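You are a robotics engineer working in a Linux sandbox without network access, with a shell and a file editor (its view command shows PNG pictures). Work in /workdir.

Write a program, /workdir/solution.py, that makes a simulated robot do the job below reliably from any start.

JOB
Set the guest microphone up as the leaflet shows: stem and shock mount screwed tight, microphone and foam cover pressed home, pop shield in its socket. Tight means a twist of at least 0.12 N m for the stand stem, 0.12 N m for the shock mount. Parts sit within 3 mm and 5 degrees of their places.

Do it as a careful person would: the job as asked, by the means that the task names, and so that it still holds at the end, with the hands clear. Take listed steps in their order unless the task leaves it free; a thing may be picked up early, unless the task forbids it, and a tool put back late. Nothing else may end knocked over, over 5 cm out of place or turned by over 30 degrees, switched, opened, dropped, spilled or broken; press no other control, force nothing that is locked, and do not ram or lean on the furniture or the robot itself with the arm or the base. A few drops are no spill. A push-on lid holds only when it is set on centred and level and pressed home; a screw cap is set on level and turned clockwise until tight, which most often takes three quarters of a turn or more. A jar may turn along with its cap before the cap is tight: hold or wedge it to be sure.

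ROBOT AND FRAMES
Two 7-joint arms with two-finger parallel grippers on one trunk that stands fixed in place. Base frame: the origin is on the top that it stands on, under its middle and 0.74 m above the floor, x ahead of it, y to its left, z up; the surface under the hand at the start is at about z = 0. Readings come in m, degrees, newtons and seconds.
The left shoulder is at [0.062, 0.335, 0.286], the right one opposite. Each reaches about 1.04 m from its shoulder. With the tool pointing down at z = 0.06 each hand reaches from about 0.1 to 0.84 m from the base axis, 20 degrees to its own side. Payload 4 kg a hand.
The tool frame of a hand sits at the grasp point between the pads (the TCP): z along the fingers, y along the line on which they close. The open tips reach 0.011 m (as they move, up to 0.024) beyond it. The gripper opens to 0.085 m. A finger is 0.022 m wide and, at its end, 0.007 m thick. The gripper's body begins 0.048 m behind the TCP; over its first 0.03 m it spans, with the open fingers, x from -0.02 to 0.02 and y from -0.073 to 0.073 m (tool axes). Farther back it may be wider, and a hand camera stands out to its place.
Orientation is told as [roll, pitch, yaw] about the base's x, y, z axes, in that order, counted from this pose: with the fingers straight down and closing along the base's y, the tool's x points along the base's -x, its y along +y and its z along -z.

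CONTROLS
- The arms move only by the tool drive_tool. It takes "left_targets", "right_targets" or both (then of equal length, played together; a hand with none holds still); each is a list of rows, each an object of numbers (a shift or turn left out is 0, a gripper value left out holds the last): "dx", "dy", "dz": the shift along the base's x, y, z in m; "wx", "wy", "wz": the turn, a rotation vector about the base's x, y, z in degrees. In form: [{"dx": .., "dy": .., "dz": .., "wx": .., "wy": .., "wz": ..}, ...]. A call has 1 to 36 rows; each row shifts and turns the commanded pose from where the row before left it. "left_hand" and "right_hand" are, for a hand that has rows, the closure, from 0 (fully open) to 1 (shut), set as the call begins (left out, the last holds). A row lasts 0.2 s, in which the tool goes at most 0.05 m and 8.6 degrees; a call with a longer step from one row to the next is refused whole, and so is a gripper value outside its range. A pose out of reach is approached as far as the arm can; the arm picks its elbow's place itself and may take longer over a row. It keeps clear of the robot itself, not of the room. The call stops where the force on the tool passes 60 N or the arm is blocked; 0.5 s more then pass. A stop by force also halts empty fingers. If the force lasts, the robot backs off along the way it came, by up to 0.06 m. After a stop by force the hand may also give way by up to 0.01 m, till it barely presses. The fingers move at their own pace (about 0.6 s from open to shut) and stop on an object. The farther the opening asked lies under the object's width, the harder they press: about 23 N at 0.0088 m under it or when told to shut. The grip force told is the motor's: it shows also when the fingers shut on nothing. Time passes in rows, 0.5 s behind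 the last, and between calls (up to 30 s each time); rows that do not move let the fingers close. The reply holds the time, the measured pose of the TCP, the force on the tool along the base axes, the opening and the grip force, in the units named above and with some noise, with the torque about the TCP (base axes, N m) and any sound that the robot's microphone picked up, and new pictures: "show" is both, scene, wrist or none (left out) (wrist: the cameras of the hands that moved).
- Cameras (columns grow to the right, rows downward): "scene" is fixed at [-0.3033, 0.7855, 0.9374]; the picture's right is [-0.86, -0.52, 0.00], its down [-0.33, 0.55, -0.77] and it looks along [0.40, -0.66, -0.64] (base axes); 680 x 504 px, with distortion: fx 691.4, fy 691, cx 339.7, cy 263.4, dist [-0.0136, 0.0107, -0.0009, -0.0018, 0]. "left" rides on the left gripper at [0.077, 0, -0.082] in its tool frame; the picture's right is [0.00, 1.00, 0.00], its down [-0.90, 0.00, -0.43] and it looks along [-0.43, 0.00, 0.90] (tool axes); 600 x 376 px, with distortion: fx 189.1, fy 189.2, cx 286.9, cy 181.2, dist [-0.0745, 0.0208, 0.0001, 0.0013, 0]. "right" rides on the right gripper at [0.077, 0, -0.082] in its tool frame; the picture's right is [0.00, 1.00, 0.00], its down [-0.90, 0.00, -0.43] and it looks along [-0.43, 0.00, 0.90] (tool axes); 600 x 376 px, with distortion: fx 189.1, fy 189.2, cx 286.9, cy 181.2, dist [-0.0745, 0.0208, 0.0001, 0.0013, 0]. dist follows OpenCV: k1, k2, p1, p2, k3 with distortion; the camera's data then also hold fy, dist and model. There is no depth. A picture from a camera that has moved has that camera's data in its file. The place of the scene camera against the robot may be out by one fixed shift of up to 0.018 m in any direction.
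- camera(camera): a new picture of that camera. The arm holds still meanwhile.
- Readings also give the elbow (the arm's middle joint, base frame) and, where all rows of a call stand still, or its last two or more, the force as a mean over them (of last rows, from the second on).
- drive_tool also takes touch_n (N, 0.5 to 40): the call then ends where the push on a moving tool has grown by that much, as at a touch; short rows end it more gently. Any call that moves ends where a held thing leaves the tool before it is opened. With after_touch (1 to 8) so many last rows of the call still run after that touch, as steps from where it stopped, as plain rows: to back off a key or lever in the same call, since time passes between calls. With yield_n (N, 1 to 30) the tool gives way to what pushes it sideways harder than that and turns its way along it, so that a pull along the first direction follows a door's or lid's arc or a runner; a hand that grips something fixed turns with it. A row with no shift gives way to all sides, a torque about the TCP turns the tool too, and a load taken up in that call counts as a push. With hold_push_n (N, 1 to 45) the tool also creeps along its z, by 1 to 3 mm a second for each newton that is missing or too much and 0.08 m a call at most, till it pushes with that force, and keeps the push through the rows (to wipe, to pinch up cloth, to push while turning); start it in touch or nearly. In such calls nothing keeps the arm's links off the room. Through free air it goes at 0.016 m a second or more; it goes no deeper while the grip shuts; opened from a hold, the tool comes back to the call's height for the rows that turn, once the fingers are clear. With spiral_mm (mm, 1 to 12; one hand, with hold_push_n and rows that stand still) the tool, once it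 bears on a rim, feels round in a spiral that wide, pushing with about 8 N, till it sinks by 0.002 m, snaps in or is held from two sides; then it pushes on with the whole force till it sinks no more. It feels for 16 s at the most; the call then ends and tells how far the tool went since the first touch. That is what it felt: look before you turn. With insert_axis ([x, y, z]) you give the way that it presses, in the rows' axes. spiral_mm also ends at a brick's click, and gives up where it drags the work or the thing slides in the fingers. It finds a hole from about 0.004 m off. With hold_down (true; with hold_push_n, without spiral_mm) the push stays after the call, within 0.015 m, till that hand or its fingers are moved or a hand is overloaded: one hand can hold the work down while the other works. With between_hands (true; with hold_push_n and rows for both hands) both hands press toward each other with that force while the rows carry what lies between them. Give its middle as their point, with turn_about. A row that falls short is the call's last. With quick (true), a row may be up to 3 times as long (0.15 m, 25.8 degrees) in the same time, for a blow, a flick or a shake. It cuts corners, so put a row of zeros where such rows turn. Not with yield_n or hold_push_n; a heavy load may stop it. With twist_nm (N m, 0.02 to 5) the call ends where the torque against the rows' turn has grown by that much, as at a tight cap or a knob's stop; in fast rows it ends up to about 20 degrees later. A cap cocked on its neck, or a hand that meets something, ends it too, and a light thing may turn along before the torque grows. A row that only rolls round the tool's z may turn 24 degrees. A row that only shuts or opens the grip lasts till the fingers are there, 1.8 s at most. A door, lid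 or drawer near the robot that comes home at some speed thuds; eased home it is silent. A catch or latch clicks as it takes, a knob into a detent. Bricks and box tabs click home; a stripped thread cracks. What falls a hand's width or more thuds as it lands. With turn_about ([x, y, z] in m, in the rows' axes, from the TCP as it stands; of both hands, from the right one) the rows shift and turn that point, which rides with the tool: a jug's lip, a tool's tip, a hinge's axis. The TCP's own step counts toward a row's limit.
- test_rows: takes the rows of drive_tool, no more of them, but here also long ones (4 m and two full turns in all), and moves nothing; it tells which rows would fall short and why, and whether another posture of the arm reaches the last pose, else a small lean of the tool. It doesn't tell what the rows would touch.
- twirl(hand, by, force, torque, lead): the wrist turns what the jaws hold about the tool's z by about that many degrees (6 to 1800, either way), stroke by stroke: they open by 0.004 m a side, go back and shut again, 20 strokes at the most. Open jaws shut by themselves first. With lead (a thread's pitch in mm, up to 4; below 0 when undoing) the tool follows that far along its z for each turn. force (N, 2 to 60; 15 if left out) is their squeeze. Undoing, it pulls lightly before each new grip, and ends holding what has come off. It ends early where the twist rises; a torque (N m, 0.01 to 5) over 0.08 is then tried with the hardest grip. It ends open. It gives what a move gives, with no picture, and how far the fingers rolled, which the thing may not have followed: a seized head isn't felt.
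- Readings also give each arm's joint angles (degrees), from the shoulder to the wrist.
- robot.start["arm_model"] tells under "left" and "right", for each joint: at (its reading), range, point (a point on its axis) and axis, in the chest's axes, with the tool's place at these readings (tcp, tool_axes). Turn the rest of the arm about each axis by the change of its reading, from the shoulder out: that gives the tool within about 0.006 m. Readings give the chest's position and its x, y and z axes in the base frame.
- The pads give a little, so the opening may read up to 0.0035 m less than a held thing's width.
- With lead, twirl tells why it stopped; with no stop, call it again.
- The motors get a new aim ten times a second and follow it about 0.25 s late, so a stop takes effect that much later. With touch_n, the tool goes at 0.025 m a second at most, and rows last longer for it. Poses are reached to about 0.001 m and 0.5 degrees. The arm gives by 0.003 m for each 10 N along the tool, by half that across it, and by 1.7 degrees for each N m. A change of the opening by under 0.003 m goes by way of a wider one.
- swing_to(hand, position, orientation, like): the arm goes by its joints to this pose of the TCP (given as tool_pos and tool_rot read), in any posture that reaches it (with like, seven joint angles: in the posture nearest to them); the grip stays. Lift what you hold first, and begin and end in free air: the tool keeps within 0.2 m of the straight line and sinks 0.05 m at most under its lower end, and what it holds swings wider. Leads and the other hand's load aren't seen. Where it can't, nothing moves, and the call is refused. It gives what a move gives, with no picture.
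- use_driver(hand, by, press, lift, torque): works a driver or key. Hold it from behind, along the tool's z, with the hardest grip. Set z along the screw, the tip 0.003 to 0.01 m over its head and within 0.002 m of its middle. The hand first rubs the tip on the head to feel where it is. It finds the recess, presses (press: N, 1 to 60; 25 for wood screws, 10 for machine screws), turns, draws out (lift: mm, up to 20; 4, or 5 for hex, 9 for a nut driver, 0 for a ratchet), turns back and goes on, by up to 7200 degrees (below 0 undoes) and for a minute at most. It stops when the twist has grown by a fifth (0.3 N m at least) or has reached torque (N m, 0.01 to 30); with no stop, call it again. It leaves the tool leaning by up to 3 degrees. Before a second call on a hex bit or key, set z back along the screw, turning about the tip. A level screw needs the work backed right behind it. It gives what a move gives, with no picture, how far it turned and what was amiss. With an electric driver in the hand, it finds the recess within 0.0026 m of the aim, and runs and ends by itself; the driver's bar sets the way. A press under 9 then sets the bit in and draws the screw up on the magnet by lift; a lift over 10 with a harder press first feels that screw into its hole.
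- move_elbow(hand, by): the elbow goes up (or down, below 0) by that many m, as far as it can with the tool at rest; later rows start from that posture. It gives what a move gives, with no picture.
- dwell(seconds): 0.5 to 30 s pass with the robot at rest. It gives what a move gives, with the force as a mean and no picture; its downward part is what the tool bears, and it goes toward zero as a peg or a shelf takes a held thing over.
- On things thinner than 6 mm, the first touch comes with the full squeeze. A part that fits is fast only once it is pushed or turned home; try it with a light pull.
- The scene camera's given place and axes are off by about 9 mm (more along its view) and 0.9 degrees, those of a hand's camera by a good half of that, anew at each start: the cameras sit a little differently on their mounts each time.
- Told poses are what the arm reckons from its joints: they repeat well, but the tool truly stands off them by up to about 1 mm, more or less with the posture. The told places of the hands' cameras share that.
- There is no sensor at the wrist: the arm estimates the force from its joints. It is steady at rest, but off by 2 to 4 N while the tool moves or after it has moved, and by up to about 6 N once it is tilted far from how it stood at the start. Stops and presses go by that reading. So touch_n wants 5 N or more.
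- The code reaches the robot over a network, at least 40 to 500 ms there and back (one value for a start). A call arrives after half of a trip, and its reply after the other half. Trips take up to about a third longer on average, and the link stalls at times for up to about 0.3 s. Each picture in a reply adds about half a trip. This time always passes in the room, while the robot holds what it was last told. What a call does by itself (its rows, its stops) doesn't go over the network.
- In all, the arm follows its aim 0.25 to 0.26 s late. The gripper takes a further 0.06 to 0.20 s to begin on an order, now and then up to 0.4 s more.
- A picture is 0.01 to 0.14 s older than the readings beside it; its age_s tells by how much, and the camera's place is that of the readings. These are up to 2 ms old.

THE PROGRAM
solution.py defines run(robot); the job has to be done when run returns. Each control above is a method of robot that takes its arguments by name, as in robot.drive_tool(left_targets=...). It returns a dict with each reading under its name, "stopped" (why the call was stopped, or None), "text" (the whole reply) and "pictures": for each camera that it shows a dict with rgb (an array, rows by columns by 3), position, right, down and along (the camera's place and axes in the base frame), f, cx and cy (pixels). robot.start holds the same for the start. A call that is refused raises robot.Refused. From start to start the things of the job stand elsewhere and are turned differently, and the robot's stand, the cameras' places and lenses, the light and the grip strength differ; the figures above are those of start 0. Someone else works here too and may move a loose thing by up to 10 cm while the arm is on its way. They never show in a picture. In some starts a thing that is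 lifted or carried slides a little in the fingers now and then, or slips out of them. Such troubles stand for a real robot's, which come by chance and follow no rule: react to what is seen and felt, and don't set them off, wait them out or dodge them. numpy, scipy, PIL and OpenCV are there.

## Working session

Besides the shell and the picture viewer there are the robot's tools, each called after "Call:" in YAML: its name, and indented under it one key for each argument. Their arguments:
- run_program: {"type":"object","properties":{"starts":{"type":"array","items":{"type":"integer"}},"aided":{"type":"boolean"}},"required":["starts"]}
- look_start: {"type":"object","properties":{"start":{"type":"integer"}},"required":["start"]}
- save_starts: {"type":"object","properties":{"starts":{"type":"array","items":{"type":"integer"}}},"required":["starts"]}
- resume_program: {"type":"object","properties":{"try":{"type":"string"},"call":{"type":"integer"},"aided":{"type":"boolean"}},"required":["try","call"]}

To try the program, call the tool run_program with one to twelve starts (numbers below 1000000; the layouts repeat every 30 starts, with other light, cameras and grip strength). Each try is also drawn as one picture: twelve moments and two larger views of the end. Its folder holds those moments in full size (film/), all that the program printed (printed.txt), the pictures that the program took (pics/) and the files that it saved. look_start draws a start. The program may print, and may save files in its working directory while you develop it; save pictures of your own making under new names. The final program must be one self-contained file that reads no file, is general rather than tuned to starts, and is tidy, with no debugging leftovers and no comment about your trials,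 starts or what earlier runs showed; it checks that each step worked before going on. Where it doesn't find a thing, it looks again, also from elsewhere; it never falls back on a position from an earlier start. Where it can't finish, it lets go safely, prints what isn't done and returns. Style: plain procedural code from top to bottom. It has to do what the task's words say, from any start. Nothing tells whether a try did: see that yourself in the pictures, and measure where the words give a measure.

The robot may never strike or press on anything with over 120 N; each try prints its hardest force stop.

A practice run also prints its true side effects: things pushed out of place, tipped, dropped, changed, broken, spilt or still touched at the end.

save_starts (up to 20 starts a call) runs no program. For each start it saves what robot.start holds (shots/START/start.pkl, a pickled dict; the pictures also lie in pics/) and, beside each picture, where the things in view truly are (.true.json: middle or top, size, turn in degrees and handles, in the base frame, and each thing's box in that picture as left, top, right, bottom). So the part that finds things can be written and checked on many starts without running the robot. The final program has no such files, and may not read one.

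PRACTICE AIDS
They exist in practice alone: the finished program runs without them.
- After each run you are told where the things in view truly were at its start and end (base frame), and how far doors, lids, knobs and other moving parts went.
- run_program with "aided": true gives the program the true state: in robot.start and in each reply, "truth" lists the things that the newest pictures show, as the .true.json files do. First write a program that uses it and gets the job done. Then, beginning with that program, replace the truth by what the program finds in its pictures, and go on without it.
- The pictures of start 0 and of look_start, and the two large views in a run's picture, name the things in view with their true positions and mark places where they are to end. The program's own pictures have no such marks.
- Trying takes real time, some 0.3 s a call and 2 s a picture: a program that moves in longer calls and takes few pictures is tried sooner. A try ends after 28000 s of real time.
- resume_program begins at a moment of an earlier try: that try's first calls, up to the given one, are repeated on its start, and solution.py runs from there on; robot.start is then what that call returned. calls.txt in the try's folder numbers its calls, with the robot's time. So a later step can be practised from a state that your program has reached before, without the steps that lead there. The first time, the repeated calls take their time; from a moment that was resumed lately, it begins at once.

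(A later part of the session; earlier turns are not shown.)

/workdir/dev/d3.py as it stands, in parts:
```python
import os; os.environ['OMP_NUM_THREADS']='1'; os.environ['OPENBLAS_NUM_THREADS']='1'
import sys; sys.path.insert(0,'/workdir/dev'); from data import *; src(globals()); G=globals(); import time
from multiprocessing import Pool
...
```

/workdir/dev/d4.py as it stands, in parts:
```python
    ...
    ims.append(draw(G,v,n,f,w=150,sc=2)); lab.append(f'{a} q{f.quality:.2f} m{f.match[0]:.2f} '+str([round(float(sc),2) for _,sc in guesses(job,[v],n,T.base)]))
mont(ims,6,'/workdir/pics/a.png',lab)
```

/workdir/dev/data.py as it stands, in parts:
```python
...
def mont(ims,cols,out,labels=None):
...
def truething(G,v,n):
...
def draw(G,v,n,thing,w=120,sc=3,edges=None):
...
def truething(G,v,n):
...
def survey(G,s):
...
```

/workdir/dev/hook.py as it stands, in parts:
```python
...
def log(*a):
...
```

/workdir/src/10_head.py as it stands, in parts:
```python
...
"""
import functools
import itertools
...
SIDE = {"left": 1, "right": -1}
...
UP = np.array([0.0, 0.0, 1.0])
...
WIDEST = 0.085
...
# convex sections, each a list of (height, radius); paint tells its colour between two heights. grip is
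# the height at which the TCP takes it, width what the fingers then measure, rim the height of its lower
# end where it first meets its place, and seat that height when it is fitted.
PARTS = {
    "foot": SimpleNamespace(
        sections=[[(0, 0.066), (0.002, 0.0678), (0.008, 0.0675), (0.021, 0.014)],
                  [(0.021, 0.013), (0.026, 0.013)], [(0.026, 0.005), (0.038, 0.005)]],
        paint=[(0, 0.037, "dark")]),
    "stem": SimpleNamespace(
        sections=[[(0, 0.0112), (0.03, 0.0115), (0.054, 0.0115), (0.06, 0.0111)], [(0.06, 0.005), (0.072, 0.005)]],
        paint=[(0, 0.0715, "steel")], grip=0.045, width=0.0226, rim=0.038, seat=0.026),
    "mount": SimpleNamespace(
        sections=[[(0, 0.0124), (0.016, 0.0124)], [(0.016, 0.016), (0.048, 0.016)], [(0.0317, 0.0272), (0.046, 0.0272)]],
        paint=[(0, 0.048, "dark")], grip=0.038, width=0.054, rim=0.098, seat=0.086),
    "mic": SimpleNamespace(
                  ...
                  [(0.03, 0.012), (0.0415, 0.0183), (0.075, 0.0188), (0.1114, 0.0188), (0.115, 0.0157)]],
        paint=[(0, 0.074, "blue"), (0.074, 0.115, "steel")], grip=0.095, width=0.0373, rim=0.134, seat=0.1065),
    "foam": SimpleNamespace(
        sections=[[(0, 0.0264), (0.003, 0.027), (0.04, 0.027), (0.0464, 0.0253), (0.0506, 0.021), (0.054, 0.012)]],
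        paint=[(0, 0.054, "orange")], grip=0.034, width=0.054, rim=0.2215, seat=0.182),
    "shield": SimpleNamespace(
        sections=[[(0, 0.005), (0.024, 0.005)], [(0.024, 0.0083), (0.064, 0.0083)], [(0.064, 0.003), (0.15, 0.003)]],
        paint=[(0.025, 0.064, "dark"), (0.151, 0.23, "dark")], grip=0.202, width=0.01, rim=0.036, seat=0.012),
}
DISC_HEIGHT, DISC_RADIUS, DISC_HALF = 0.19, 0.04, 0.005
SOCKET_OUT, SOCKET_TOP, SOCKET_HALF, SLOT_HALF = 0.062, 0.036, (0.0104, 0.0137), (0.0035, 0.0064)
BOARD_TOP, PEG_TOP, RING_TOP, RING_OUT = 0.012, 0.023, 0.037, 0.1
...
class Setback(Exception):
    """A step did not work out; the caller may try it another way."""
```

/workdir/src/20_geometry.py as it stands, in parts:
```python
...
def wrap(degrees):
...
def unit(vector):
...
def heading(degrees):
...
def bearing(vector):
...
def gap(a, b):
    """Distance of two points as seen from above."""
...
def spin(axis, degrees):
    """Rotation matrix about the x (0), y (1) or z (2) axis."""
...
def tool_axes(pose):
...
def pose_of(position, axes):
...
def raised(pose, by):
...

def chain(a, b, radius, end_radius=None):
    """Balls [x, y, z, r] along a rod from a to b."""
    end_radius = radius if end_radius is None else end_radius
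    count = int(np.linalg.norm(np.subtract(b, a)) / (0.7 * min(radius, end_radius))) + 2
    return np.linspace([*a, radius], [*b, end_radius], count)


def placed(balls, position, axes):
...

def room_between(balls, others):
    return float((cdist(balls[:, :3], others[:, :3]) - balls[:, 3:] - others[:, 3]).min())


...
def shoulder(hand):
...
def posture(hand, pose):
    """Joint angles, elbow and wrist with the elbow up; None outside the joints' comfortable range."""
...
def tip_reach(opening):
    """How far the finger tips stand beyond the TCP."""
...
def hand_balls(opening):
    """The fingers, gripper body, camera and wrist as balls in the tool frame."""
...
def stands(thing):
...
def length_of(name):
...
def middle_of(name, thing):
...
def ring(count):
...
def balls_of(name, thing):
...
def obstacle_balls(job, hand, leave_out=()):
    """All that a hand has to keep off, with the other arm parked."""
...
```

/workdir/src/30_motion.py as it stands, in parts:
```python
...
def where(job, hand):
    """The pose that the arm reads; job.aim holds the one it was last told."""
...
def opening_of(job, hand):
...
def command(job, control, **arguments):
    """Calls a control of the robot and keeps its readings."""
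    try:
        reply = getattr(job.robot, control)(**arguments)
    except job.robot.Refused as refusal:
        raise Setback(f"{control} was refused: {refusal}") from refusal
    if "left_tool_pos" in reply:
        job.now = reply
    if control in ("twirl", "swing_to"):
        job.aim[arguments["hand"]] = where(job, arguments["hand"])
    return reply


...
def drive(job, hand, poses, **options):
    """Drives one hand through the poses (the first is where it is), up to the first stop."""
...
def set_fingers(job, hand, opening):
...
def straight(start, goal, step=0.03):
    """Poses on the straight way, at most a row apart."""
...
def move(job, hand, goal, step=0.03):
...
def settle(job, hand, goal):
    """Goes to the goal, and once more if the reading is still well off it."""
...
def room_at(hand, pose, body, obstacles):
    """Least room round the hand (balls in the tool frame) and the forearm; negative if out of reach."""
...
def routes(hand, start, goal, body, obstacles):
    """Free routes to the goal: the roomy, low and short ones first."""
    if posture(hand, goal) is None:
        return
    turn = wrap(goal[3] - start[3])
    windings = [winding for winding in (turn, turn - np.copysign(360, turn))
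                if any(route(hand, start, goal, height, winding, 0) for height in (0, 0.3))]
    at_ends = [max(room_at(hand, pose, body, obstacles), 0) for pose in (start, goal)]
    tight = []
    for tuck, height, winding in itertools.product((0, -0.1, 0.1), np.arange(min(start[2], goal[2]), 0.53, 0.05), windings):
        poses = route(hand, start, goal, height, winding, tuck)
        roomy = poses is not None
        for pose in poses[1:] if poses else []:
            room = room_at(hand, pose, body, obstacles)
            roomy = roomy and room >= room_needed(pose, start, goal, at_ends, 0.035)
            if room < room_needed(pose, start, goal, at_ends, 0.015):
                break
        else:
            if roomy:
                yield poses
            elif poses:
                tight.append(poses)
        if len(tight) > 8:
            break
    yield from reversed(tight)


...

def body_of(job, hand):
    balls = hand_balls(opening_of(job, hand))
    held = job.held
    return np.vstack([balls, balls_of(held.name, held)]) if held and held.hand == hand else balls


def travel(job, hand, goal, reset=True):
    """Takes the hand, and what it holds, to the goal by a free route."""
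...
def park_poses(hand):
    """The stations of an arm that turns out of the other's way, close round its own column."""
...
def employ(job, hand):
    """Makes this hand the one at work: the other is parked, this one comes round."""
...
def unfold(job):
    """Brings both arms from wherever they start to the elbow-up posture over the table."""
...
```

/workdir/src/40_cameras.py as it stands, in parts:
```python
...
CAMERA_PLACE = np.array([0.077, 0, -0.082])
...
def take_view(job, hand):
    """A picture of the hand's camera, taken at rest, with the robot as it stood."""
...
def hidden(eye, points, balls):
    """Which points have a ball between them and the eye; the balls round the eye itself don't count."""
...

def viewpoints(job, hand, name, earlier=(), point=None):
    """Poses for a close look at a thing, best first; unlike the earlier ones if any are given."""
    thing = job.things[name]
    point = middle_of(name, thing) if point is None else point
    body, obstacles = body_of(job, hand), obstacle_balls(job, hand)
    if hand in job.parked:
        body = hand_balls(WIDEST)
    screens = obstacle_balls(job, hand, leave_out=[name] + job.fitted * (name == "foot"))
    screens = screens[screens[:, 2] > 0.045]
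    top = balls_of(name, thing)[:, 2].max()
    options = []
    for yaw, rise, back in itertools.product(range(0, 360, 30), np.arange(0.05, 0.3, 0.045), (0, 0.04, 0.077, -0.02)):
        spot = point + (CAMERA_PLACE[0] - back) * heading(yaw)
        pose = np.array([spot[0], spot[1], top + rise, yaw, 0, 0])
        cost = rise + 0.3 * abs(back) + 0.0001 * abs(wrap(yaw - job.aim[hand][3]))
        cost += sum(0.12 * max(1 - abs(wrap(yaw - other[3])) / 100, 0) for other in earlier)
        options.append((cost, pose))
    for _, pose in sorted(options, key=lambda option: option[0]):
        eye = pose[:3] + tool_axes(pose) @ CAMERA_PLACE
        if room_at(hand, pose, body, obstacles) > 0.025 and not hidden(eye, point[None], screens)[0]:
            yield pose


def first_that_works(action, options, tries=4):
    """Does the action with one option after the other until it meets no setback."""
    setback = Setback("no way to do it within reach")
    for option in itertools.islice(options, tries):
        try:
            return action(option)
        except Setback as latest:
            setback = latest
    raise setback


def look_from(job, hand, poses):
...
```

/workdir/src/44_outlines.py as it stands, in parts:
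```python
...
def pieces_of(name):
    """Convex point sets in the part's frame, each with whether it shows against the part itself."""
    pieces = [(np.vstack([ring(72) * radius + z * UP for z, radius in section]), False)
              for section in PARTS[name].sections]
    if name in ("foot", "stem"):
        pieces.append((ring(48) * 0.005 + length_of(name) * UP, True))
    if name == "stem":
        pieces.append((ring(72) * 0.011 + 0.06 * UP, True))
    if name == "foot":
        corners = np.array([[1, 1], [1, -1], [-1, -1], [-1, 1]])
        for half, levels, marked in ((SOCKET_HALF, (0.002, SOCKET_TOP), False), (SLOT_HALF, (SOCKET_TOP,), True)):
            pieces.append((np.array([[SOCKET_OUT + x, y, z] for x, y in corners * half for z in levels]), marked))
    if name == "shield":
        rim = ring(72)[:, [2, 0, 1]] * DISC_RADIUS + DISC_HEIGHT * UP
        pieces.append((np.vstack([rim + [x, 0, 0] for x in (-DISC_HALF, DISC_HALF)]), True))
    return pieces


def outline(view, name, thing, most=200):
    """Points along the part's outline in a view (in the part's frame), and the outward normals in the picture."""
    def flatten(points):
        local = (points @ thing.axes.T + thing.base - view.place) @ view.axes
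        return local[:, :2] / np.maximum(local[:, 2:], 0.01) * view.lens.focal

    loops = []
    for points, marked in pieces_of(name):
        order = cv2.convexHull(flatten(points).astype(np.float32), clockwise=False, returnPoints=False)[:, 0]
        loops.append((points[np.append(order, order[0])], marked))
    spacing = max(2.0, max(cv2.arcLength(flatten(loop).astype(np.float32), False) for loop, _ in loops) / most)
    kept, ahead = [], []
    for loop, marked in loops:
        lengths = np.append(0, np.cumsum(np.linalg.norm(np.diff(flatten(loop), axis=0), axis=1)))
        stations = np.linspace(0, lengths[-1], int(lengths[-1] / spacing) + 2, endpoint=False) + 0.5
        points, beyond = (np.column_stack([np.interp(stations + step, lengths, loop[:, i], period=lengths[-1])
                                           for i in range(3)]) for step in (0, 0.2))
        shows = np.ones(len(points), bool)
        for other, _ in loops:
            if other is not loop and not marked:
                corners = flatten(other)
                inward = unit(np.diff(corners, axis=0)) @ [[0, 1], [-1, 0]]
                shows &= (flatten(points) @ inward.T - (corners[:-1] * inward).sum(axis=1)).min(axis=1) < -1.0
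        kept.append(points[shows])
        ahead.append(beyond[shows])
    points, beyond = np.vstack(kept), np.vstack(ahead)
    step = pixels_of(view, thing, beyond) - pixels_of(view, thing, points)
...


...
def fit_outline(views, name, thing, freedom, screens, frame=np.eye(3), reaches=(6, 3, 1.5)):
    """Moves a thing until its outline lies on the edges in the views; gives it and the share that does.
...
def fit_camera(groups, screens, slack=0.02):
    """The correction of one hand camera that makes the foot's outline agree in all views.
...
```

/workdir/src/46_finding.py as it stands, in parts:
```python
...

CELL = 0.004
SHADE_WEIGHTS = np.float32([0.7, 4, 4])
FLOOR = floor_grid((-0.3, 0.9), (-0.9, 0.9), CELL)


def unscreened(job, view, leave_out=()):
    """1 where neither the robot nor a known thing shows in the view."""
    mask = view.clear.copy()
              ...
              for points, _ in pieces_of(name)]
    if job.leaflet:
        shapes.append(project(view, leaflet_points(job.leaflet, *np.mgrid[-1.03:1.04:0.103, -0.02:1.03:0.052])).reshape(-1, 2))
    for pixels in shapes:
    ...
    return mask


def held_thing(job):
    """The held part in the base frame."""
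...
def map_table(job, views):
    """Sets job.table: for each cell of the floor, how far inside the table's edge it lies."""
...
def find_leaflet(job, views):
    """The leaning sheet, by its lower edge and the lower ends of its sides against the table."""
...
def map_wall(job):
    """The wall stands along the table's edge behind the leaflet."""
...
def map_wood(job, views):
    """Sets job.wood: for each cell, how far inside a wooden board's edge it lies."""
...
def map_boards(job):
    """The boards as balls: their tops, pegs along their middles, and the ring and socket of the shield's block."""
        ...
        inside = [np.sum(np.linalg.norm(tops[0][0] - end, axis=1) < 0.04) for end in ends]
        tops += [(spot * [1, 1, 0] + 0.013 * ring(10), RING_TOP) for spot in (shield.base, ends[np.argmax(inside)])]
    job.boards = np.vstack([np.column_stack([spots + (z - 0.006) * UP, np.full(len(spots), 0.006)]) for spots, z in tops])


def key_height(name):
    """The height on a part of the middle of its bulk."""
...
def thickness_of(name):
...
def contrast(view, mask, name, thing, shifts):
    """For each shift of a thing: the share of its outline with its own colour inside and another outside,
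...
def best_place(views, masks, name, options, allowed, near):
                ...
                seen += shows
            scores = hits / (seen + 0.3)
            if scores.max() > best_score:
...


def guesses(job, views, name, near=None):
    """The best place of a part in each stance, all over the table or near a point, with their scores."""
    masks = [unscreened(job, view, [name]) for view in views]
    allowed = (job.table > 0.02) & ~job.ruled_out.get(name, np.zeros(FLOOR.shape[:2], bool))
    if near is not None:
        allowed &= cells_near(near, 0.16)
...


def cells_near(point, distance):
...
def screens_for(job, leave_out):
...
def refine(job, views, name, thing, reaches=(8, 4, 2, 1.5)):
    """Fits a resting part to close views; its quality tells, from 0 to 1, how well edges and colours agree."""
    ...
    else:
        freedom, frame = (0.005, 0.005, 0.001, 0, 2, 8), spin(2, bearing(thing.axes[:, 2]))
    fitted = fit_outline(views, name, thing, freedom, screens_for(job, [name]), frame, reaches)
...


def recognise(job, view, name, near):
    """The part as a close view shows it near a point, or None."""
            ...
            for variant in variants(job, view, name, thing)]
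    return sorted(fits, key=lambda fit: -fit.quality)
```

```bash
cd /workdir && python - <<'E'
p='src/44_outlines.py'; s=open(p).read()
s=s.replace('''    """Convex point sets in the part's frame, each with whether it shows against the part itself."""''','''    """Convex point sets in the part's frame, each with whether it is a flat mark that shows from above."""''')
s=s.replace("for x in (-DISC_HALF, DISC_HALF)]), True))","for x in (-DISC_HALF, DISC_HALF)]), False))")
s=s.replace('''    for points, marked in pieces_of(name):
        order''','''    from_above = unit(view.place - thing.base - length_of(name) * thing.axes[:, 2]) @ thing.axes[:, 2] > 0.3
    for points, marked in pieces_of(name):
        if marked and not from_above:
            continue
        order''')
open(p,'w').write(s)
p='src/46_finding.py'; s=open(p).read()
s=s.replace("(0.005, 0.005, 0.001, 0, 2, 8), spin(2, bearing(thing.axes[:, 2]))","(0.005, 0.005, 0, 0, 0, 8), np.eye(3)")
open(p,'w').write(s)
import sys; sys.path.insert(0,'/workdir/dev'); from data import *; src(globals()); G=globals()
job,S,V=survey(G,8); map_table(job,S); find_leaflet(job,S); map_wood(job,S); job.things={m:truething(G,S[0],m) for m in PARTS}
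for t,sc in guesses(job,S,'stem'): print(middle_of('stem',t),sc)
print(job.things['stem'].base, FLOOR[job.table>0].min(0),FLOOR[job.table>0].max(0))
ims=[draw(G,v,'stem',t,w=60,sc=3) for v in S]; mont(ims,6,'/workdir/pics/a.png')
E
time python dev/d3.py 5 8 26 | grep -v "^foo\|^foa\|^shi"
```

```text
[ 0.408 -0.732  0.036] 0.45873125697048217
[ 0.284  -0.728   0.0115] 0.5670982071649378
[0.05  0.073 0.   ] [-0.052 -0.732  0.   ] [0.76 0.5  0.  ]
 5 t3
 8 |stem1 0.00 vs 0.37 e46a90 |mount0 0.00 vs 0.00  t4
26 |stem0 0.42 vs 0.27 e13a2 t4
stem 0 [0.42 0.46 0.6 ] [0.36 0.62 0.69]  stem 1 [0.   0.07 0.37] [0.38 0.38 0.38]  
mount 0 [0.   0.14 0.68] [0.23 0.65 0.75]  mount 1 [0. 0. 0.] [0. 0. 0.]  
mic 0 [0.96 0.96 0.98] [0. 0. 0.]  mic 1 [0.61 0.61 0.61] [0.15 0.15 0.15]  
real	0m10.348s
user	0m13.856s
sys	0m0.945s
```

View /workdir/pics/a.png

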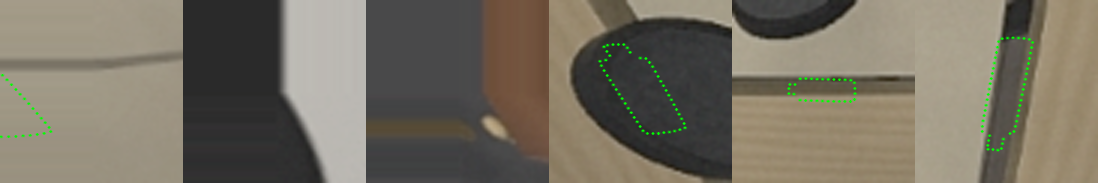

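```bash
cd /workdir
python - <<'E'
p='src/46_finding.py'; s=open(p).read()
s=s.replace("scores = hits / (seen + 0.3)","scores = allowed[tile] * hits / (seen + 0.3)").replace("allowed = (job.table > 0.02) & ~job.ruled_out.get(name, np.zeros(FLOOR.shape[:2], bool))\n","allowed = job.table > 0.03\n    for spot in job.ruled_out.get(name, []):\n        allowed &= ~cells_near(spot, 0.04)\n")
s=s.replace('''    return sorted(fits, key=lambda fit: -fit.quality)
''','''    best = max(fits, key=lambda fit: fit.quality, default=None)
    return best if best and best.quality > SURE[name] else None


def fit_held(job, views):
    """Measures anew how the held part sits in the fingers, where it may have slid or swung."""
    held, view = job.held, views[-1]
    frame, expected = tool_axes(view.tool), held_thing(job)
    carried = [with_the_hand(earlier, view) for earlier in views]
    mask = unscreened(job, view, list(PARTS), leaflet=False)
    slides = np.array([[x, 0, z] for x in np.arange(-0.014, 0.015, 0.002) for z in np.arange(-0.02, 0.021, 0.002)])
    best_score, shifted = -1.0, expected
    for swing_by in np.arange(-15, 15.1, 1.5 if held.name == "shield" else 3):
        turn = frame @ spin(1, swing_by) @ frame.T
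        thing = SimpleNamespace(base=view.tool[:3] + turn @ (expected.base - view.tool[:3]), axes=turn @ expected.axes)
        hit, shows = contrast(view, mask, held.name, thing, slides @ frame.T)
        scores = hit / (shows + 0.1) - 3 * np.linalg.norm(slides, axis=1) - 0.003 * abs(swing_by)
        if scores.max() > best_score:
            best_score, shifted = scores.max(), SimpleNamespace(base=thing.base + frame @ slides[scores.argmax()], axes=thing.axes)
    fits = [fit_outline(carried, held.name, thing, (0.002, 0.0003, 0.002, 0.2, 1.5, 0), np.zeros((0, 4)), frame, (4, 2, 1.5))
            for thing in (expected, shifted)]
    fit = fits[1] if np.mean(fits[1].match) > np.mean(fits[0].match) + 0.08 else fits[0]
    if np.mean(fit.match) < 0.3:
        return False
    held.base, held.axes = (fit.base - view.tool[:3]) @ frame, frame.T @ fit.axes
    return True


def with_the_hand(view, other):
    """The view as if it had been taken with the hand where it stood for the other."""
    moved = SimpleNamespace(**vars(view))
    moved.place, moved.axes, moved.robot = other.place, other.axes, other.robot
    return moved
''')
s=s.replace("def unscreened(job, view, leave_out=()):","def unscreened(job, view, leave_out=(), leaflet=True):").replace("    if job.leaflet:\n        shapes","    if leaflet and job.leaflet:\n        shapes")
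s=s.replace("CELL = 0.004\n",'CELL = 0.004\nSURE = {"foot": 0.55, "stem": 0.33, "mount": 0.55, "mic": 0.42, "foam": 0.6, "shield": 0.5}\n')
s=s.replace('''        tops += [(spot * [1, 1, 0] + 0.013 * ring(10), RING_TOP) for spot in (shield.base, ends[np.argmax(inside)])]
''','''        tops += [(spot * [1, 1, 0] + 0.013 * ring(10), RING_TOP) for spot in (shield.base, ends[np.argmax(inside)])]
        job.shield_front = unit(shield.base - ends[np.argmax(inside)])
''')
open(p,'w').write(s)

p='src/10_head.py'; s=open(p).read()
s=s.replace("rim=0.038, seat","rim=0.038, bite=0.035, seat").replace("rim=0.098, seat","rim=0.098, bite=0.095, seat").replace("rim=0.134, seat","rim=0.134, bite=0.127, seat").replace("rim=0.2215, seat","rim=0.2215, bite=0.209, seat").replace("rim=0.036, seat","rim=0.036, bite=0.029, seat")
s=s.replace('''# the height at which the TCP takes it, width what the fingers then measure, rim the height of its lower
# end where it first meets its place, and seat that height when it is fitted.''','''# the height at which the TCP takes it, and width what the fingers then measure. Over the table, its lower
# end first meets its place at rim, has surely found the way in at bite, and is home at seat.''')
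s=s.replace("DISC_HEIGHT, DISC_RADIUS,",'SCREWED = ("stem", "mount")\nHANDLE_HEIGHT, HANDLE_WIDTH = 0.046, 0.0166\nDISC_HEIGHT, DISC_RADIUS,',1)
open(p,'w').write(s)

p='src/20_geometry.py'; s=open(p).read()
s=s.replace('''def room_between(''','''def lowest(balls, pose=None):
    """The height of the lowest point of balls, which ride with the tool if a pose is given."""
    balls = balls if pose is None else placed(balls, pose[:3], tool_axes(pose))
    return float((balls[:, 2] - balls[:, 3]).min())


def room_between(''')
s=s.replace('''def chain(''','''def backed_off(pose, by):
    return np.array(pose, float) - [*(by * tool_axes(pose)[:, 2]), 0, 0, 0]


def slant_of(pose):
    """The angle between the fingers and straight down."""
    return float(np.degrees(np.arccos(np.clip(-tool_axes(pose)[2, 2], -1, 1))))


def chain(''')
open(p,'w').write(s)

p='src/30_motion.py'; s=open(p).read()
s=s.replace('''    tight = []
    for tuck, height, winding in itertools.product((0, -0.1, 0.1), np.arange(min(start[2], goal[2]), 0.53, 0.05), windings):
''','''    least = min(start[2], goal[2])
    if gap(start, goal) > 0.12 or np.abs(wrap(goal - start)[3:]).max() > 30:
        least = max(least, 0.085 + max(pose[2] - lowest(body, pose) for pose in straight(start, goal)))
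    tight = []
    for tuck, height, winding in itertools.product((0, -0.1, 0.1), np.arange(least, max(least, 0.5) + 0.03, 0.05), windings):
''')
s=s.replace('''        job.now = reply
''','''        job.now = reply
        job.heard += str(reply.get("heard", ""))
''')
s=s.replace('''def body_of(job, hand):
    balls''','''def body_of(job, hand):
    balls''').replace("balls = hand_balls(opening_of(job, hand))\n    held","balls = hand_balls(WIDEST if hand in job.parked else opening_of(job, hand))\n    held")
open(p,'w').write(s)

p='src/40_cameras.py'; s=open(p).read()
a=s.index('def viewpoints('); b=s.index('def first_that_works')
s=s[:a]+'''def viewpoints(job, hand, name, earlier=(), above=0.05):
    """Poses for a close look at a thing, best first; turned away from the earlier ones if any are given."""
    thing = job.things[name]
    point, top = middle_of(name, thing), balls_of(name, thing)[:, 2].max()
    body, obstacles = body_of(job, hand), obstacle_balls(job, hand)
    screens = obstacle_balls(job, hand, leave_out=[name] + job.on_stand * (name == "foot"))
    screens = screens[screens[:, 2] > 0.045]
    options = []
    for yaw, rise, back in itertools.product(range(0, 360, 30), np.arange(above, 0.36, 0.045), (-0.02, 0.025, 0.05, 0.077, 0.12)):
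        spot = point + (CAMERA_PLACE[0] - back) * heading(yaw)
        cost = rise + 0.5 * abs(back - 0.025) + 0.0001 * abs(wrap(yaw - job.aim[hand][3]))
        cost += sum(0.12 * max(1 - abs(wrap(yaw - other[3])) / 100, 0) for other in earlier)
        options.append((cost, np.array([spot[0], spot[1], top + rise, yaw, 0, 0])))
    for _, pose in sorted(options, key=lambda option: option[0]):
        eye = pose[:3] + tool_axes(pose) @ CAMERA_PLACE
        if (lowest(body, pose) > 0.04 and room_at(hand, pose, body, obstacles) > 0.025
                and not hidden(eye, point + 0.012 * ring(4), screens).any()):
            yield pose


'''+s[b:]
open(p,'w').write(s)
E
cat > src/50_looking.py <<'E'
# ---------------------------------------------------------------- looking around


def survey(job):
    """Views of the whole table from high up with both hands' cameras."""
    views = []
    for hand in sorted(SIDE, key=lambda hand: hand != job.busy):
        employ(job, hand)
        for x, y, yaw in ((0.25, 0.08, 0), (0.24, 0.3, 90), (0.18, 0.54, 180)):
            pose = np.array([x, y * SIDE[hand], 0.38, yaw * SIDE[hand], 0, 0])
            if room_at(hand, pose, hand_balls(WIDEST), obstacle_balls(job, hand)) > 0.04:
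                with contextlib.suppress(Setback):
                    views.append(look_from(job, hand, [pose]))
            if views and job.table is None:
                map_room(job, views)
    if not views:
        raise Setback("the table could not be looked at")
    return views


def map_room(job, views):
    map_table(job, views)
    find_leaflet(job, views)
    map_wall(job)


def guess_place(job, views, name):
    """Notes the likeliest place of a part in views from high up; standing is likelier than lying."""
    found = guesses(job, views, name)
    if found:
        job.things[name] = max(found, key=lambda guess: guess[1] + 0.06 * stands(guess[0]))[0]
    return bool(found)


def take_stock(job):
    """Maps the table, finds the parts roughly and calibrates both hand cameras on the stand's foot."""
    views = survey(job)
    map_room(job, views)
    map_wood(job, views)
    if not guess_place(job, views, "foot"):
        views = survey(job)
        if not guess_place(job, views, "foot"):
            raise Setback("the stand's foot was not found")
    for hand in {view.hand for view in views}:
        own = [view for view in views if view.hand == hand]
        job.corrections[hand], _ = fit_camera([(job.things["foot"], own)], np.zeros((0, 4)), slack=0.001)
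    for name in ("foot", "foam", "shield", "mount", "mic", "stem"):
        guess_place(job, views, name)
    map_boards(job)
    surveyed = job.things["foot"]
    for hand in sorted(SIDE, key=lambda hand: hand != job.busy):
        with contextlib.suppress(Setback):
            calibrate(job, hand, [(surveyed, [view for view in views if view.hand == hand])])


def calibrate(job, hand, groups):
    """Looks at the foot from several sides until one correction of the camera explains all views."""
    poses = []
    for _ in range(9):
        foot, view = find_stand(job, hand, viewpoints(job, hand, "foot", poses))
        poses.append(view.tool)
        if not groups or gap(foot.base, groups[-1][0].base) > 0.012:
            groups.append((foot, []))
        groups[-1] = (foot, groups[-1][1] + [view])
        if sum(len(views) for _, views in groups[-1:]) >= 3 and len(poses) >= 4:
            correction, agreement = fit_camera(groups, screens_for(job, ["foot"]))
            if agreement > 0.72:
                job.corrections[hand] = correction
                set_stand(job, refine(job, groups[-1][1][-3:], "foot", foot))
                return
            groups, poses = [], []


def seat_of(job, name):
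    foot = job.things["foot"]
    out = SOCKET_OUT if name == "shield" else 0
    return SimpleNamespace(base=foot.base + out * foot.axes[:, 0] + PARTS[name].seat * UP, axes=foot.axes)


def set_stand(job, foot):
    job.things["foot"] = foot
    for name in job.on_stand:
        job.things[name] = seat_of(job, name)


def stand_in(job, view):
    """Notes where the stand is in this view, be it where it was or nearby; tells whether it shows."""
    foot = refine(job, [view], "foot", job.things["foot"])
    if foot.quality < 0.75:
        for name in job.on_stand:
            del job.things[name]
        anew = recognise(job, view, "foot", foot.base)
        set_stand(job, anew if anew and anew.quality > foot.quality else job.things["foot"])
        foot = refine(job, [view], "foot", job.things["foot"])
    if foot.quality > SURE["foot"]:
        set_stand(job, foot)
    return foot.quality > SURE["foot"]


def find_stand(job, hand, poses):
    """Looks at the stand from the first of the poses, then from higher up and from other sides."""
    view = look_from(job, hand, poses)
    earlier = []
    while not stand_in(job, view):
        if len(earlier) == 3:
            raise Setback("the stand is not where it was")
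        view = look_from(job, hand, viewpoints(job, hand, "foot", earlier, above=0.25))
        earlier.append(view.tool)
    return job.things["foot"], view


def handiest(job, point):
    """The hands in the order in which they suit a point."""
    return sorted(SIDE, key=lambda hand: abs(gap(shoulder(hand), point) - 0.42) - 0.15 * (hand == job.busy))


def look_at(job, name, earlier=(), above=0.05):
    def look(hand):
        return look_from(job, hand, viewpoints(job, hand, name, earlier, above))
    return first_that_works(look, handiest(job, job.things[name].base))


def locate(job, name):
    """Finds a loose part exactly: where it was, else nearby, else anywhere. Gives the close view of it."""
    earlier = []
    for _ in range(10):
        if name not in job.things:
            guess_place(job, survey(job), name)
            earlier = []
            continue
        expected = middle_of(name, job.things[name])
        view = look_at(job, name, earlier, above=(0.05, 0.22, 0.05)[len(earlier)])
        found = recognise(job, view, name, expected)
        if found:
            job.things[name] = found
            if len(earlier) != 1 and gap(middle_of(name, found), expected) < 0.03:
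                return view
            earlier = []
        elif len(earlier) < 2:
            earlier.append(view.tool)
        else:
            job.ruled_out.setdefault(name, []).append(expected)
            del job.things[name]
    job.ruled_out.pop(name, None)
    raise Setback(f"the {name} was not found")
E
cat > src/60_handling.py <<'E'
# ---------------------------------------------------------------- taking and setting down

PLAY = 0.018


def grasp_of(hand, name, thing, pose, width):
    """How a part sits in the hand that shuts on it at this pose."""
    axes = tool_axes(pose)
    return SimpleNamespace(hand=hand, name=name, width=width, base=(thing.base - pose[:3]) @ axes, axes=axes.T @ thing.axes)


def pose_for(grasp, thing, turn=0.0):
    """The pose of the hand that holds its part like the thing, turned about the vertical through its lower end."""
    axes = spin(2, turn) @ thing.axes @ grasp.axes.T
    return pose_of(thing.base - axes @ grasp.base, axes)


def clearing(grasp):
    """How far the open hand must draw back along its fingers to be clear of the part."""
    balls = balls_of(grasp.name, grasp)
    between = balls[np.abs(balls[:, 0]) < 0.03]
    return tip_reach(grasp.width + PLAY) + 0.016 - lowest(between)


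def room_to_work(grasp, pose, obstacles):
    """The least room of the open hand at the pose and on its way there."""
    body = hand_balls(grasp.width + PLAY)
    if lowest(body[body[:, 2] < -0.04], pose) < 0.008:
        return -1.0
    room = 1.0
    for back in np.linspace(0, clearing(grasp), 3):
        room = min(room, room_at(grasp.hand, backed_off(pose, back), body, obstacles)) if room > 0 else room
    return room


def grip_poses(name, thing):
    """Poses with the fingers across the part and clear of what it rests on, each with the width they take."""
    by_disc = name == "shield" and stands(thing)
    height, width = (HANDLE_HEIGHT, HANDLE_WIDTH) if name == "shield" and not by_disc else (PARTS[name].grip, PARTS[name].width)
    twists = (90, 270) if by_disc else (0, 180) if name == "shield" else range(0, 360, 15)
    fingers = hand_balls(width)
    fingers = fingers[fingers[:, 2] > -0.04]
    support = lowest(balls_of(name, thing))
    for twist, lean in itertools.product(twists, range(-180, 180, 15)):
        axes = thing.axes @ tool_axes([0, 0, 0, twist, lean, 0])
        point = thing.base + height * thing.axes[:, 2]
        if by_disc:
            point -= (height - DISC_HEIGHT) * (thing.axes[:, 2] + axes[:, 2])
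        if axes[2, 2] < -0.4 and abs(axes[2, 1]) < 0.55:
            pose = pose_of(point, axes)
            lift = max(support + 0.004 - lowest(fingers, pose), 0)
            if lift < 0.0175:
                yield raised(pose, lift), width


def grasps(job, name, thing, hands):
    """The ways to take a resting part, the easiest first."""
    options = []
    for hand in hands:
        obstacles = obstacle_balls(job, hand, leave_out=[name])
        for pose, width in grip_poses(name, thing):
            grasp = grasp_of(hand, name, thing, pose, width)
            room = room_to_work(grasp, pose, obstacles)
            if room > 0.002 and room_between(hand_balls(width + PLAY), balls_of(name, grasp)) > 0:
                arm = posture(hand, pose)
                grasp.cost = (slant_of(pose) + abs(pose[5]) + 12 * (hand != job.busy) + 1500 * max(0.02 - room, 0)
                              + 0.02 * abs(wrap(pose[3] - job.aim[hand][3])) + 0.02 * abs(arm.joints[6]))
                options.append(grasp)
    return sorted(options, key=lambda grasp: grasp.cost)


def free_spots(job, name, hands, around):
    """Bare places on the table within easy reach of the hands, the roomy and near ones first."""
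    cells = FLOOR[::7, ::7][job.table[::7, ::7] > 0.08]
    for hand in hands:
        out = np.linalg.norm((cells - shoulder(hand))[:, :2], axis=1)
        cells = cells[(out > 0.28) & (out < 0.66)]
    obstacles = obstacle_balls(job, hands[0], leave_out=[name])
    low = obstacles[obstacles[:, 2] < 0.28]
    room = (cdist(cells[:, :2], low[:, :2]) - low[:, 3]).min(axis=1, initial=1)
    cost = 0.1 * np.linalg.norm((cells - around)[:, :2], axis=1) - np.minimum(room, 0.1)
    return [cells[k] for k in np.argsort(cost)[:30] if room[k] > thickness_of(name) + 0.02]


def resting_places(job, grasp, lying):
    """Where the held part can be set down, standing or lying, for a hand that can fit it: (thing, pose) pairs."""
    name = grasp.name
    obstacles = obstacle_balls(job, grasp.hand, leave_out=[name])
    fitters = [hand for hand in handiest(job, job.things["foot"].base) if can_fit(job, top_grasp(hand, name))]
    around = job.things[name].base if name in job.things else job.aim[grasp.hand][:3]
    for fitter in sorted(fitters, key=lambda hand: hand != grasp.hand):
        for spot in free_spots(job, name, [grasp.hand, fitter], around):
            options = []
            for thing in lying_at(grasp, spot) if lying else (thing_at(spot, yaw) for yaw in range(0, 360, 20)):
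                pose = pose_for(grasp, thing)
                room = min(room_to_work(grasp, pose, obstacles), room_between(balls_of(name, thing), obstacles))
                if room > 0.012 and lowest(hand_balls(grasp.width), pose) > 0.002:
                    options.append((min(room, 0.04) - 0.00005 * abs(wrap(pose[3] - job.aim[grasp.hand][3])), thing, pose))
            for _, thing, pose in sorted(options, key=lambda option: -option[0])[:2]:
                yield thing, pose


def lying_at(grasp, spot):
    """The held part lying on a spot in all headings, rolled so that the fingers close level."""
    name, closing = grasp.name, bearing(grasp.axes[1])
    for yaw, roll in itertools.product(range(0, 360, 30), (90 - closing, 270 - closing)):
        yield thing_at(spot + thickness_of(name) * UP - key_height(name) * heading(yaw), yaw, 90, roll)


def top_grasp(hand, name):
    """The part held from straight above."""
    return grasp_of(hand, name, thing_at([0, 0, 0]), np.array([0, 0, PARTS[name].grip, 90, 0, 0]), PARTS[name].width)


def useful_grasps(job, name):
    """Grasps with which the part can be fitted; else stood up or brought nearer; else laid down handier."""
    options = grasps(job, name, job.things[name], SIDE)
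    tests = [lambda grasp: can_fit(job, grasp, either_way=False), lambda grasp: can_fit(job, grasp),
             lambda grasp: name != "shield" and any(resting_places(job, grasp, lying=False)),
             lambda grasp: any(resting_places(job, grasp, lying=True))]
    for test in tests:
        verdicts = {}
        for grasp in options:
            kind = (grasp.hand, *np.round(grasp.axes[:, 2], 2), name == "shield" and grasp.axes[:, 0].round().tobytes())
            if kind not in verdicts:
                verdicts[kind] = test(grasp)
            if verdicts[kind]:
                yield grasp


def take(job, name, close_view):
    """Grips the part, after a last look from just above it, and lifts it."""
    def approach(grasp):
        employ(job, grasp.hand)
        set_fingers(job, grasp.hand, grasp.width + PLAY)
        travel(job, grasp.hand, backed_off(pose_for(grasp, job.things[name]), clearing(grasp)))
        return grasp

    grasp = first_that_works(approach, useful_grasps(job, name), tries=6)
    hand, view = grasp.hand, take_view(job, grasp.hand)
    thing = refine(job, [close_view] * (close_view.hand == hand) + [view], name, job.things[name], reaches=(4, 2, 1.5))
    if thing.quality < 0.7 * SURE[name]:
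        raise Setback(f"the {name} is no longer where it was")
    job.things[name] = thing
    pose = pose_for(grasp, thing)
    move(job, hand, backed_off(pose, clearing(grasp)))
    reply = drive(job, hand, straight(job.aim[hand], pose, 0.005), touch_n=9)
    if reply["stopped"] and np.linalg.norm(job.aim[hand][:3] - pose[:3]) > 0.004:
        move(job, hand, backed_off(pose, clearing(grasp)))
        raise Setback(f"the fingers met something on the way to the {name}")
    grasp = grasp_of(hand, name, thing, where(job, hand), grasp.width)
    if abs(set_fingers(job, hand, 0) - grasp.width) > 0.004:
        let_go(job, grasp)
        raise Setback(f"the fingers did not get hold of the {name}")
    centre_between_fingers(grasp)
    job.held = grasp
    del job.things[name]
    move(job, hand, raised(job.aim[hand], 0.045), 0.008)
    check_grip(job)


def centre_between_fingers(grasp):
    """The flat pads bring the part's axis into the plane between them."""
    gripped = grasp.base - (grasp.base @ grasp.axes[:, 2]) * grasp.axes[:, 2]
    across = np.abs(grasp.axes[1]).argmax() if grasp.name == "shield" else None
    now = grasp.axes[:, across] * np.sign(grasp.axes[1, across]) if across is not None else \
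        unit(np.array([0, 1, 0]) - grasp.axes[1, 2] * grasp.axes[:, 2])
    turn = Rotation.from_rotvec(np.cross(now, [0, 1, 0])).as_matrix()
    grasp.base, grasp.axes = gripped * [1, 0, 1] + turn @ (grasp.base - gripped), turn @ grasp.axes


def still_held(job):
    return opening_of(job, job.held.hand) > job.held.width - 0.005


def check_grip(job):
    if not still_held(job):
        raise Setback(f"the {job.held.name} slipped out of the fingers")


def let_go(job, grasp):
    """Opens the fingers and draws them back clear of the part."""
    job.held = None
    set_fingers(job, grasp.hand, grasp.width + PLAY)
    move(job, grasp.hand, backed_off(job.aim[grasp.hand], clearing(grasp)), 0.01)


def set_down(job):
    """Puts the held part on a free spot: standing if the hand can, else lying."""
    grasp, hand = job.held, job.held.hand
    fit_held(job, [take_view(job, hand)])

    def hover(place):
        travel(job, hand, raised(place[1], 0.035))
        return place[0]

    places = (resting_places(job, grasp, lying) for lying in ([True] if grasp.name == "shield" else [False, True]))
    thing = first_that_works(hover, itertools.chain.from_iterable(places), tries=8)
    check_grip(job)
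    fit_held(job, [take_view(job, hand)])
    pose = pose_for(grasp, thing)
    move(job, hand, raised(pose, 0.012), 0.01)
    drive(job, hand, straight(job.aim[hand], raised(pose, -0.0012), 0.0015), touch_n=6)
    job.things[grasp.name] = thing
    let_go(job, grasp)


def fetch(job, name):
    """Ends with the part held so that it can be fitted, after setting it down and taking it anew if need be."""
    for _ in range(5):
        if not job.held:
            take(job, name, locate(job, name))
        if can_fit(job, job.held):
            return
        set_down(job)
    raise Setback(f"the {name} could not be taken in a way that fits")
E
cat > src/70_fitting.py <<'E'
# ---------------------------------------------------------------- fitting a part to the stand

TIGHT = 0.2
PITCH = 0.0015
SEARCH = np.vstack([np.zeros((1, 3)), 0.0016 * ring(6), 0.0032 * ring(12)])


def fitting_turns(job, grasp, either_way=True):
    """Turns about the vertical with which the hand can bring its part to the seat, the best first.

    Each comes with the angle through which the hand can go on clockwise from there.
    """
    name, seat = grasp.name, seat_of(job, grasp.name)
    obstacles = obstacle_balls(job, grasp.hand, leave_out=[name] + job.on_stand * (name != "shield"))
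    if name == "shield":
        turns = (0, 180) if either_way else (0,)
    else:
        turns = range(0, 360, 10) if slant_of(pose_for(grasp, seat)) < 12 else ()
    rooms = {turn: room_to_work(grasp, pose_for(grasp, seat, turn), obstacles) for turn in turns}
    options = []
    for turn in (turn for turn in turns if rooms[turn] > (0.001 if name == "shield" else 0.01)):
        sweep = 0
        while name in SCREWED and sweep < 160 and rooms[(turn - sweep - 10) % 360] > 0.018:
            sweep += 10
        if sweep >= 50 or name not in SCREWED:
            pose = pose_for(grasp, seat, turn)
            cost = (0.1 * abs(posture(grasp.hand, pose).joints[6]) + 0.05 * abs(wrap(pose[3] - job.aim[grasp.hand][3]))
                    - sweep - 1000 * min(rooms[turn], 0.04))
            options.append((turn if name == "shield" else cost, turn, sweep))
    return [(turn, sweep) for _, turn, sweep in sorted(options)]


def can_fit(job, grasp, either_way=True):
    return bool(fitting_turns(job, grasp, either_way))


def over_seat(job, grasp, turn, height, seat=None):
    """The hand's pose with the lower end of its part at a height over the seat."""
    seat = seat or seat_of(job, grasp.name)
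    return raised(pose_for(grasp, seat, turn), height - seat.base[2])


def sighting_poses(job, grasp):
    """Poses beside the seat from which the camera looks down on it past the held part."""
    body, obstacles = body_of(job, grasp.hand), obstacle_balls(job, grasp.hand)
    for turn, _ in fitting_turns(job, grasp)[::2]:
        hover = over_seat(job, grasp, turn, PARTS[grasp.name].rim + 0.03)
        for aside in (0.06, 0.03, 0.0):
            pose = hover - [*(aside * tool_axes(hover)[:, 0] * [1, 1, 0]), 0, 0, 0]
            if aside == 0 or room_at(grasp.hand, pose, body, obstacles) > 0.018:
                yield pose
                break


def nearest_turn(job, grasp):
    """The fitting turn that takes the least turning of the hand as it stands."""
    turns = [turn for turn, _ in fitting_turns(job, grasp)]
    if not turns:
        raise Setback(f"the {grasp.name} cannot be fitted as it is held")
    seat = seat_of(job, grasp.name)
    return min(turns, key=lambda turn: abs(wrap(pose_for(grasp, seat, turn)[3] - job.aim[grasp.hand][3])))


def line_up(job):
    """Brings the held part just over its seat; measures both, and gives the seat and the hand's turn."""
    grasp, hand, name = job.held, job.held.hand, job.held.name
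    for _ in range(4):
        expected = job.things["foot"]
        foot, first = find_stand(job, hand, sighting_poses(job, grasp))
        check_grip(job)
        if gap(foot.base, expected.base) > 0.01:
            continue
        fit_held(job, [first])
        turn = nearest_turn(job, grasp)
        travel(job, hand, over_seat(job, grasp, turn, PARTS[name].rim + 0.016))
        second = take_view(job, hand)
        check_grip(job)
        if not stand_in(job, second) or gap(job.things["foot"].base, foot.base) > 0.003:
            continue
        set_stand(job, refine(job, [first, second], "foot", foot, reaches=(2, 1.5)))
        seat = seat_of(job, name)
        if name in ("mic", "foam"):
            below = job.on_stand[-1]
            top = refine(job, [second, first], below, job.things[below], reaches=(3, 1.5))
            if top.quality > SURE[below] and gap(top.base, seat.base) < 0.003:
                seat.base[:2] = top.base[:2]
        if fit_held(job, [second]):
            return seat, nearest_turn(job, grasp)
    raise Setback(f"the {name} could not be lined up")


def feel_in(job, seat, turn):
    """Lowers the held part lightly at the seat, then at points round it, until it goes in."""
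    grasp, hand, part = job.held, job.held.hand, PARTS[job.held.name]
    for offset in SEARCH:
        above = over_seat(job, grasp, turn, part.rim + 0.003, seat) + [*offset, 0, 0, 0]
        settle(job, hand, above)
        depth = part.rim + 0.003 - part.bite + 0.0035
        drive(job, hand, straight(job.aim[hand], raised(job.aim[hand], -depth), 0.0012), touch_n=6)
        check_grip(job)
        if held_thing(job).base[2] < part.bite:
            job.on_stand.append(grasp.name)
            return
        move(job, hand, raised(job.aim[hand], above[2] - job.aim[hand][2]), 0.005)
    raise Setback(f"the {grasp.name} did not go in")


def press_home(job):
    """Pushes the held part down until it snaps in or stands firm, and lets go."""
    grasp, hand, part = job.held, job.held.hand, PARTS[job.held.name]
    job.heard = ""
    for push in (8, 12) if grasp.name == "shield" else (12, 18, 26):
        depth = held_thing(job).base[2] - part.seat + push / 2600 + 0.002
        drive(job, hand, straight(job.aim[hand], raised(job.aim[hand], -depth), 0.0012), touch_n=push)
        if held_thing(job).base[2] < part.seat + 0.002 and (grasp.name == "shield" or "snap" in job.heard):
            break
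    job.things[grasp.name] = seat_of(job, grasp.name)
    let_go(job, grasp)


def screw_tight(job, seat):
    """Turns the part that sits on its stud clockwise, in strokes that keep clear of everything, until it is tight."""
    name, hand = job.held.name, job.held.hand
    job.held, job.things[name] = None, seat_of(job, name)
    grasp = top_grasp(hand, name)
    set_fingers(job, hand, grasp.width + 0.01)
    sweeps = dict(fitting_turns(job, grasp))
    if not sweeps:
        let_go(job, grasp)
        raise Setback(f"no room to turn the {name}")
    yaws = {turn: pose_for(grasp, seat, turn)[3] for turn in sweeps}
    turn = min(sweeps, key=lambda turn: abs(wrap(yaws[turn] - job.aim[hand][3])))
    start, rolled = over_seat(job, grasp, turn, PARTS[name].rim - 0.006, seat), 0
    try:
        while rolled < 2200:
            move(job, hand, raised(start, -PITCH * min(rolled, 1440) / 360))
            reply = command(job, "twirl", hand=hand, by=sweeps[turn], force=20, torque=TIGHT, lead=1000 * PITCH)
            log("twirl", reply["text"][-300:]) if rolled < 1 else 0
            rolled += abs(wrap(start[3] - job.aim[hand][3]))
            if "torque asked for" in (reply["stopped"] or ""):
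                return
        raise Setback(f"the {name} does not get tight")
    finally:
        let_go(job, grasp)


def grip_on_stand(job, name):
    """Takes hold again of a part that is on the stand but not yet home."""
    def approach(hand):
        grasp = top_grasp(hand, name)
        find_stand(job, hand, viewpoints(job, hand, "foot"))
        set_fingers(job, hand, grasp.width + PLAY)
        for turn, _ in fitting_turns(job, grasp)[:1]:
            travel(job, hand, backed_off(over_seat(job, grasp, turn, PARTS[name].rim), clearing(grasp)))
            return grasp, turn
        raise Setback(f"the {name} is out of reach")

    grasp, turn = first_that_works(approach, handiest(job, job.things["foot"].base))
    height = seen_height(job, grasp.hand, name)
    settle(job, grasp.hand, over_seat(job, grasp, turn, height))
    if name not in SCREWED:
        set_fingers(job, grasp.hand, 0)
    job.held = grasp
    del job.things[name]
    check_grip(job)


def seen_height(job, hand, name):
    """The height of the lower end of a part on the stand, as the hand sees it; a part that is gone is loose again."""
    view = take_view(job, hand)
    if not stand_in(job, view):
        raise Setback("the stand is not where it was")
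    seat, part = seat_of(job, name), PARTS[name]
    freedom = (0.0005, 0.0005, 0.004, 0, 0, 0) if name != "shield" else (0.001, 0.001, 0.004, 1, 1, 2)
    fits = [fit_outline([view], name, SimpleNamespace(base=seat.base + rise * UP, axes=seat.axes), freedom, np.zeros((0, 4)))
            for rise in np.arange(0, part.rim - part.seat + 0.002, 0.005)]
    fit = max(fits, key=lambda fit: fit.match[0] - 2 * abs(fit.base[2] - seat.base[2]))
    log("seen", name, fit.base - seat.base, fit.match)
    if fit.match[0] < 0.35:
        job.on_stand.remove(name)
        job.things[name] = thing_at(seat.base * [1, 1, 0])
        raise Setback(f"the {name} is not on the stand")
    return fit.base[2]


def install(job, name):
    """One go at a step of the leaflet, from wherever the last go left it."""
    if name in job.on_stand:
        grip_on_stand(job, name)
        seat = seat_of(job, name)
    else:
        fetch(job, name)
        seat, turn = line_up(job)
        feel_in(job, seat, turn)
    hand = job.held.hand
    if name in SCREWED:
        screw_tight(job, seat)
    else:
        press_home(job)
    if seen_height(job, hand, name) > PARTS[name].seat + 0.0028:
        raise Setback(f"the {name} is not home")


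def regain_footing(job):
    """After a setback: notes a part that has left the fingers, and gets the hand clear."""
    grasp = job.held
    if grasp and grasp.name in job.on_stand:
        job.things[grasp.name] = seat_of(job, grasp.name)
        let_go(job, grasp)
    elif grasp and not still_held(job):
        job.things[grasp.name] = thing_at(held_thing(job).base * [1, 1, 0])
        job.held = None
        set_fingers(job, grasp.hand, WIDEST)
    if grasp:
        move(job, grasp.hand, raised(job.aim[grasp.hand], 0.03), 0.01)


def clear_away(job):
    """Sets down what is still held and takes the hand up, away from the work."""
    with contextlib.suppress(Setback):
        if job.held:
            set_down(job)
    with contextlib.suppress(Setback):
        if job.busy:
            travel(job, job.busy, park_poses(job.busy)[0])


def run(robot):
    job = SimpleNamespace(robot=robot, now=robot.start, heard="", busy=None, parked=set(), held=None, things={}, on_stand=[],
                          ruled_out={}, corrections={}, table_shades={}, table=None, wood=None, leaflet=None,
                          boards=np.zeros((0, 4)), wall=np.zeros((0, 4)), shield_front=heading(0))
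    job.aim = {hand: where(job, hand) for hand in SIDE}
    to_do = list(PARTS)[1:]
    try:
        unfold(job)
        take_stock(job)
        setbacks = 0
        while to_do:
            try:
                install(job, to_do[0])
                to_do, setbacks = to_do[1:], 0
            except Setback as setback:
                log("SETBACK", setback)
                setbacks += 1
                with contextlib.suppress(Setback):
                    regain_footing(job)
                if setbacks == 8:
                    raise
    except Setback as setback:
        print(f"Not done: {', '.join(to_do)} ({setback}).")
    clear_away(job)
E
python - <<'E'
p='/workdir/src/10_head.py'; s=open(p).read()
s=s.replace("import functools","import contextlib\nimport functools"); open(p,'w').write(s)
p='/workdir/src/50_looking.py'; s=open(p).read()
s=s.replace('''        if found:
            job.things[name] = found
            if len''','''        if found:
            if name == "shield" and found.axes[:, 0] @ job.shield_front < -0.5:
                found.axes = found.axes * [-1, -1, 1]
            job.things[name] = found
            if len''')
open(p,'w').write(s)
E
grep -n "stopped\|twirl" runs/011_start25/log.txt | grep twirl | cut -c1-600
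```

```text
34:31 [115.2] twirl l {by: 1800,force: 20,torque: 0.2,lead: 1.5} -> p[0.2207,-0.0403,0.0738] r[-0.4,-0.6,-99.8] F[0.1,1.2,0.0] M[-0.15,-0.22,0.15] o0.0343 j[26,52,-64,112,57,56,161]  {'fingers rolled': 910.0, 'strokes': 6}
38:33 [167.4] twirl l {by: 1800,force: 20,torque: 0.2,lead: 1.5} -> p[0.2208,-0.0397,0.0714] r[-0.3,0.2,-27.4] F[-1.4,0.1,1.1] M[0.09,-0.26,0.29] o0.0348 j[33,44,-50,112,46,46,98] the twist at the wrist rose to the torque asked for {'fingers rolled': 502.0, 'strokes': 5}
73:61 [267.9] twirl l {by: 1800,force: 20,torque: 0.2,lead: 1.5} -> p[0.2202,-0.039,0.1256] r[0.4,0.0,-110.6] F[-1.5,-0.5,0.1] M[0.09,-0.24,0.13] o0.0659 j[23,51,-75,109,55,67,172]  {'fingers rolled': 920.0, 'strokes': 6}
77:63 [322.2] twirl l {by: 1800,force: 20,torque: 0.2,lead: 1.5} -> p[0.2207,-0.0393,0.1239] r[-0.5,-0.7,-30.7] F[-1.4,1.2,-1.0] M[-0.13,-0.28,0.17] o0.0659 j[29,39,-56,110,41,53,105] the twist at the wrist rose to the torque asked for {'fingers rolled': 502.0, 'strokes': 5}
```

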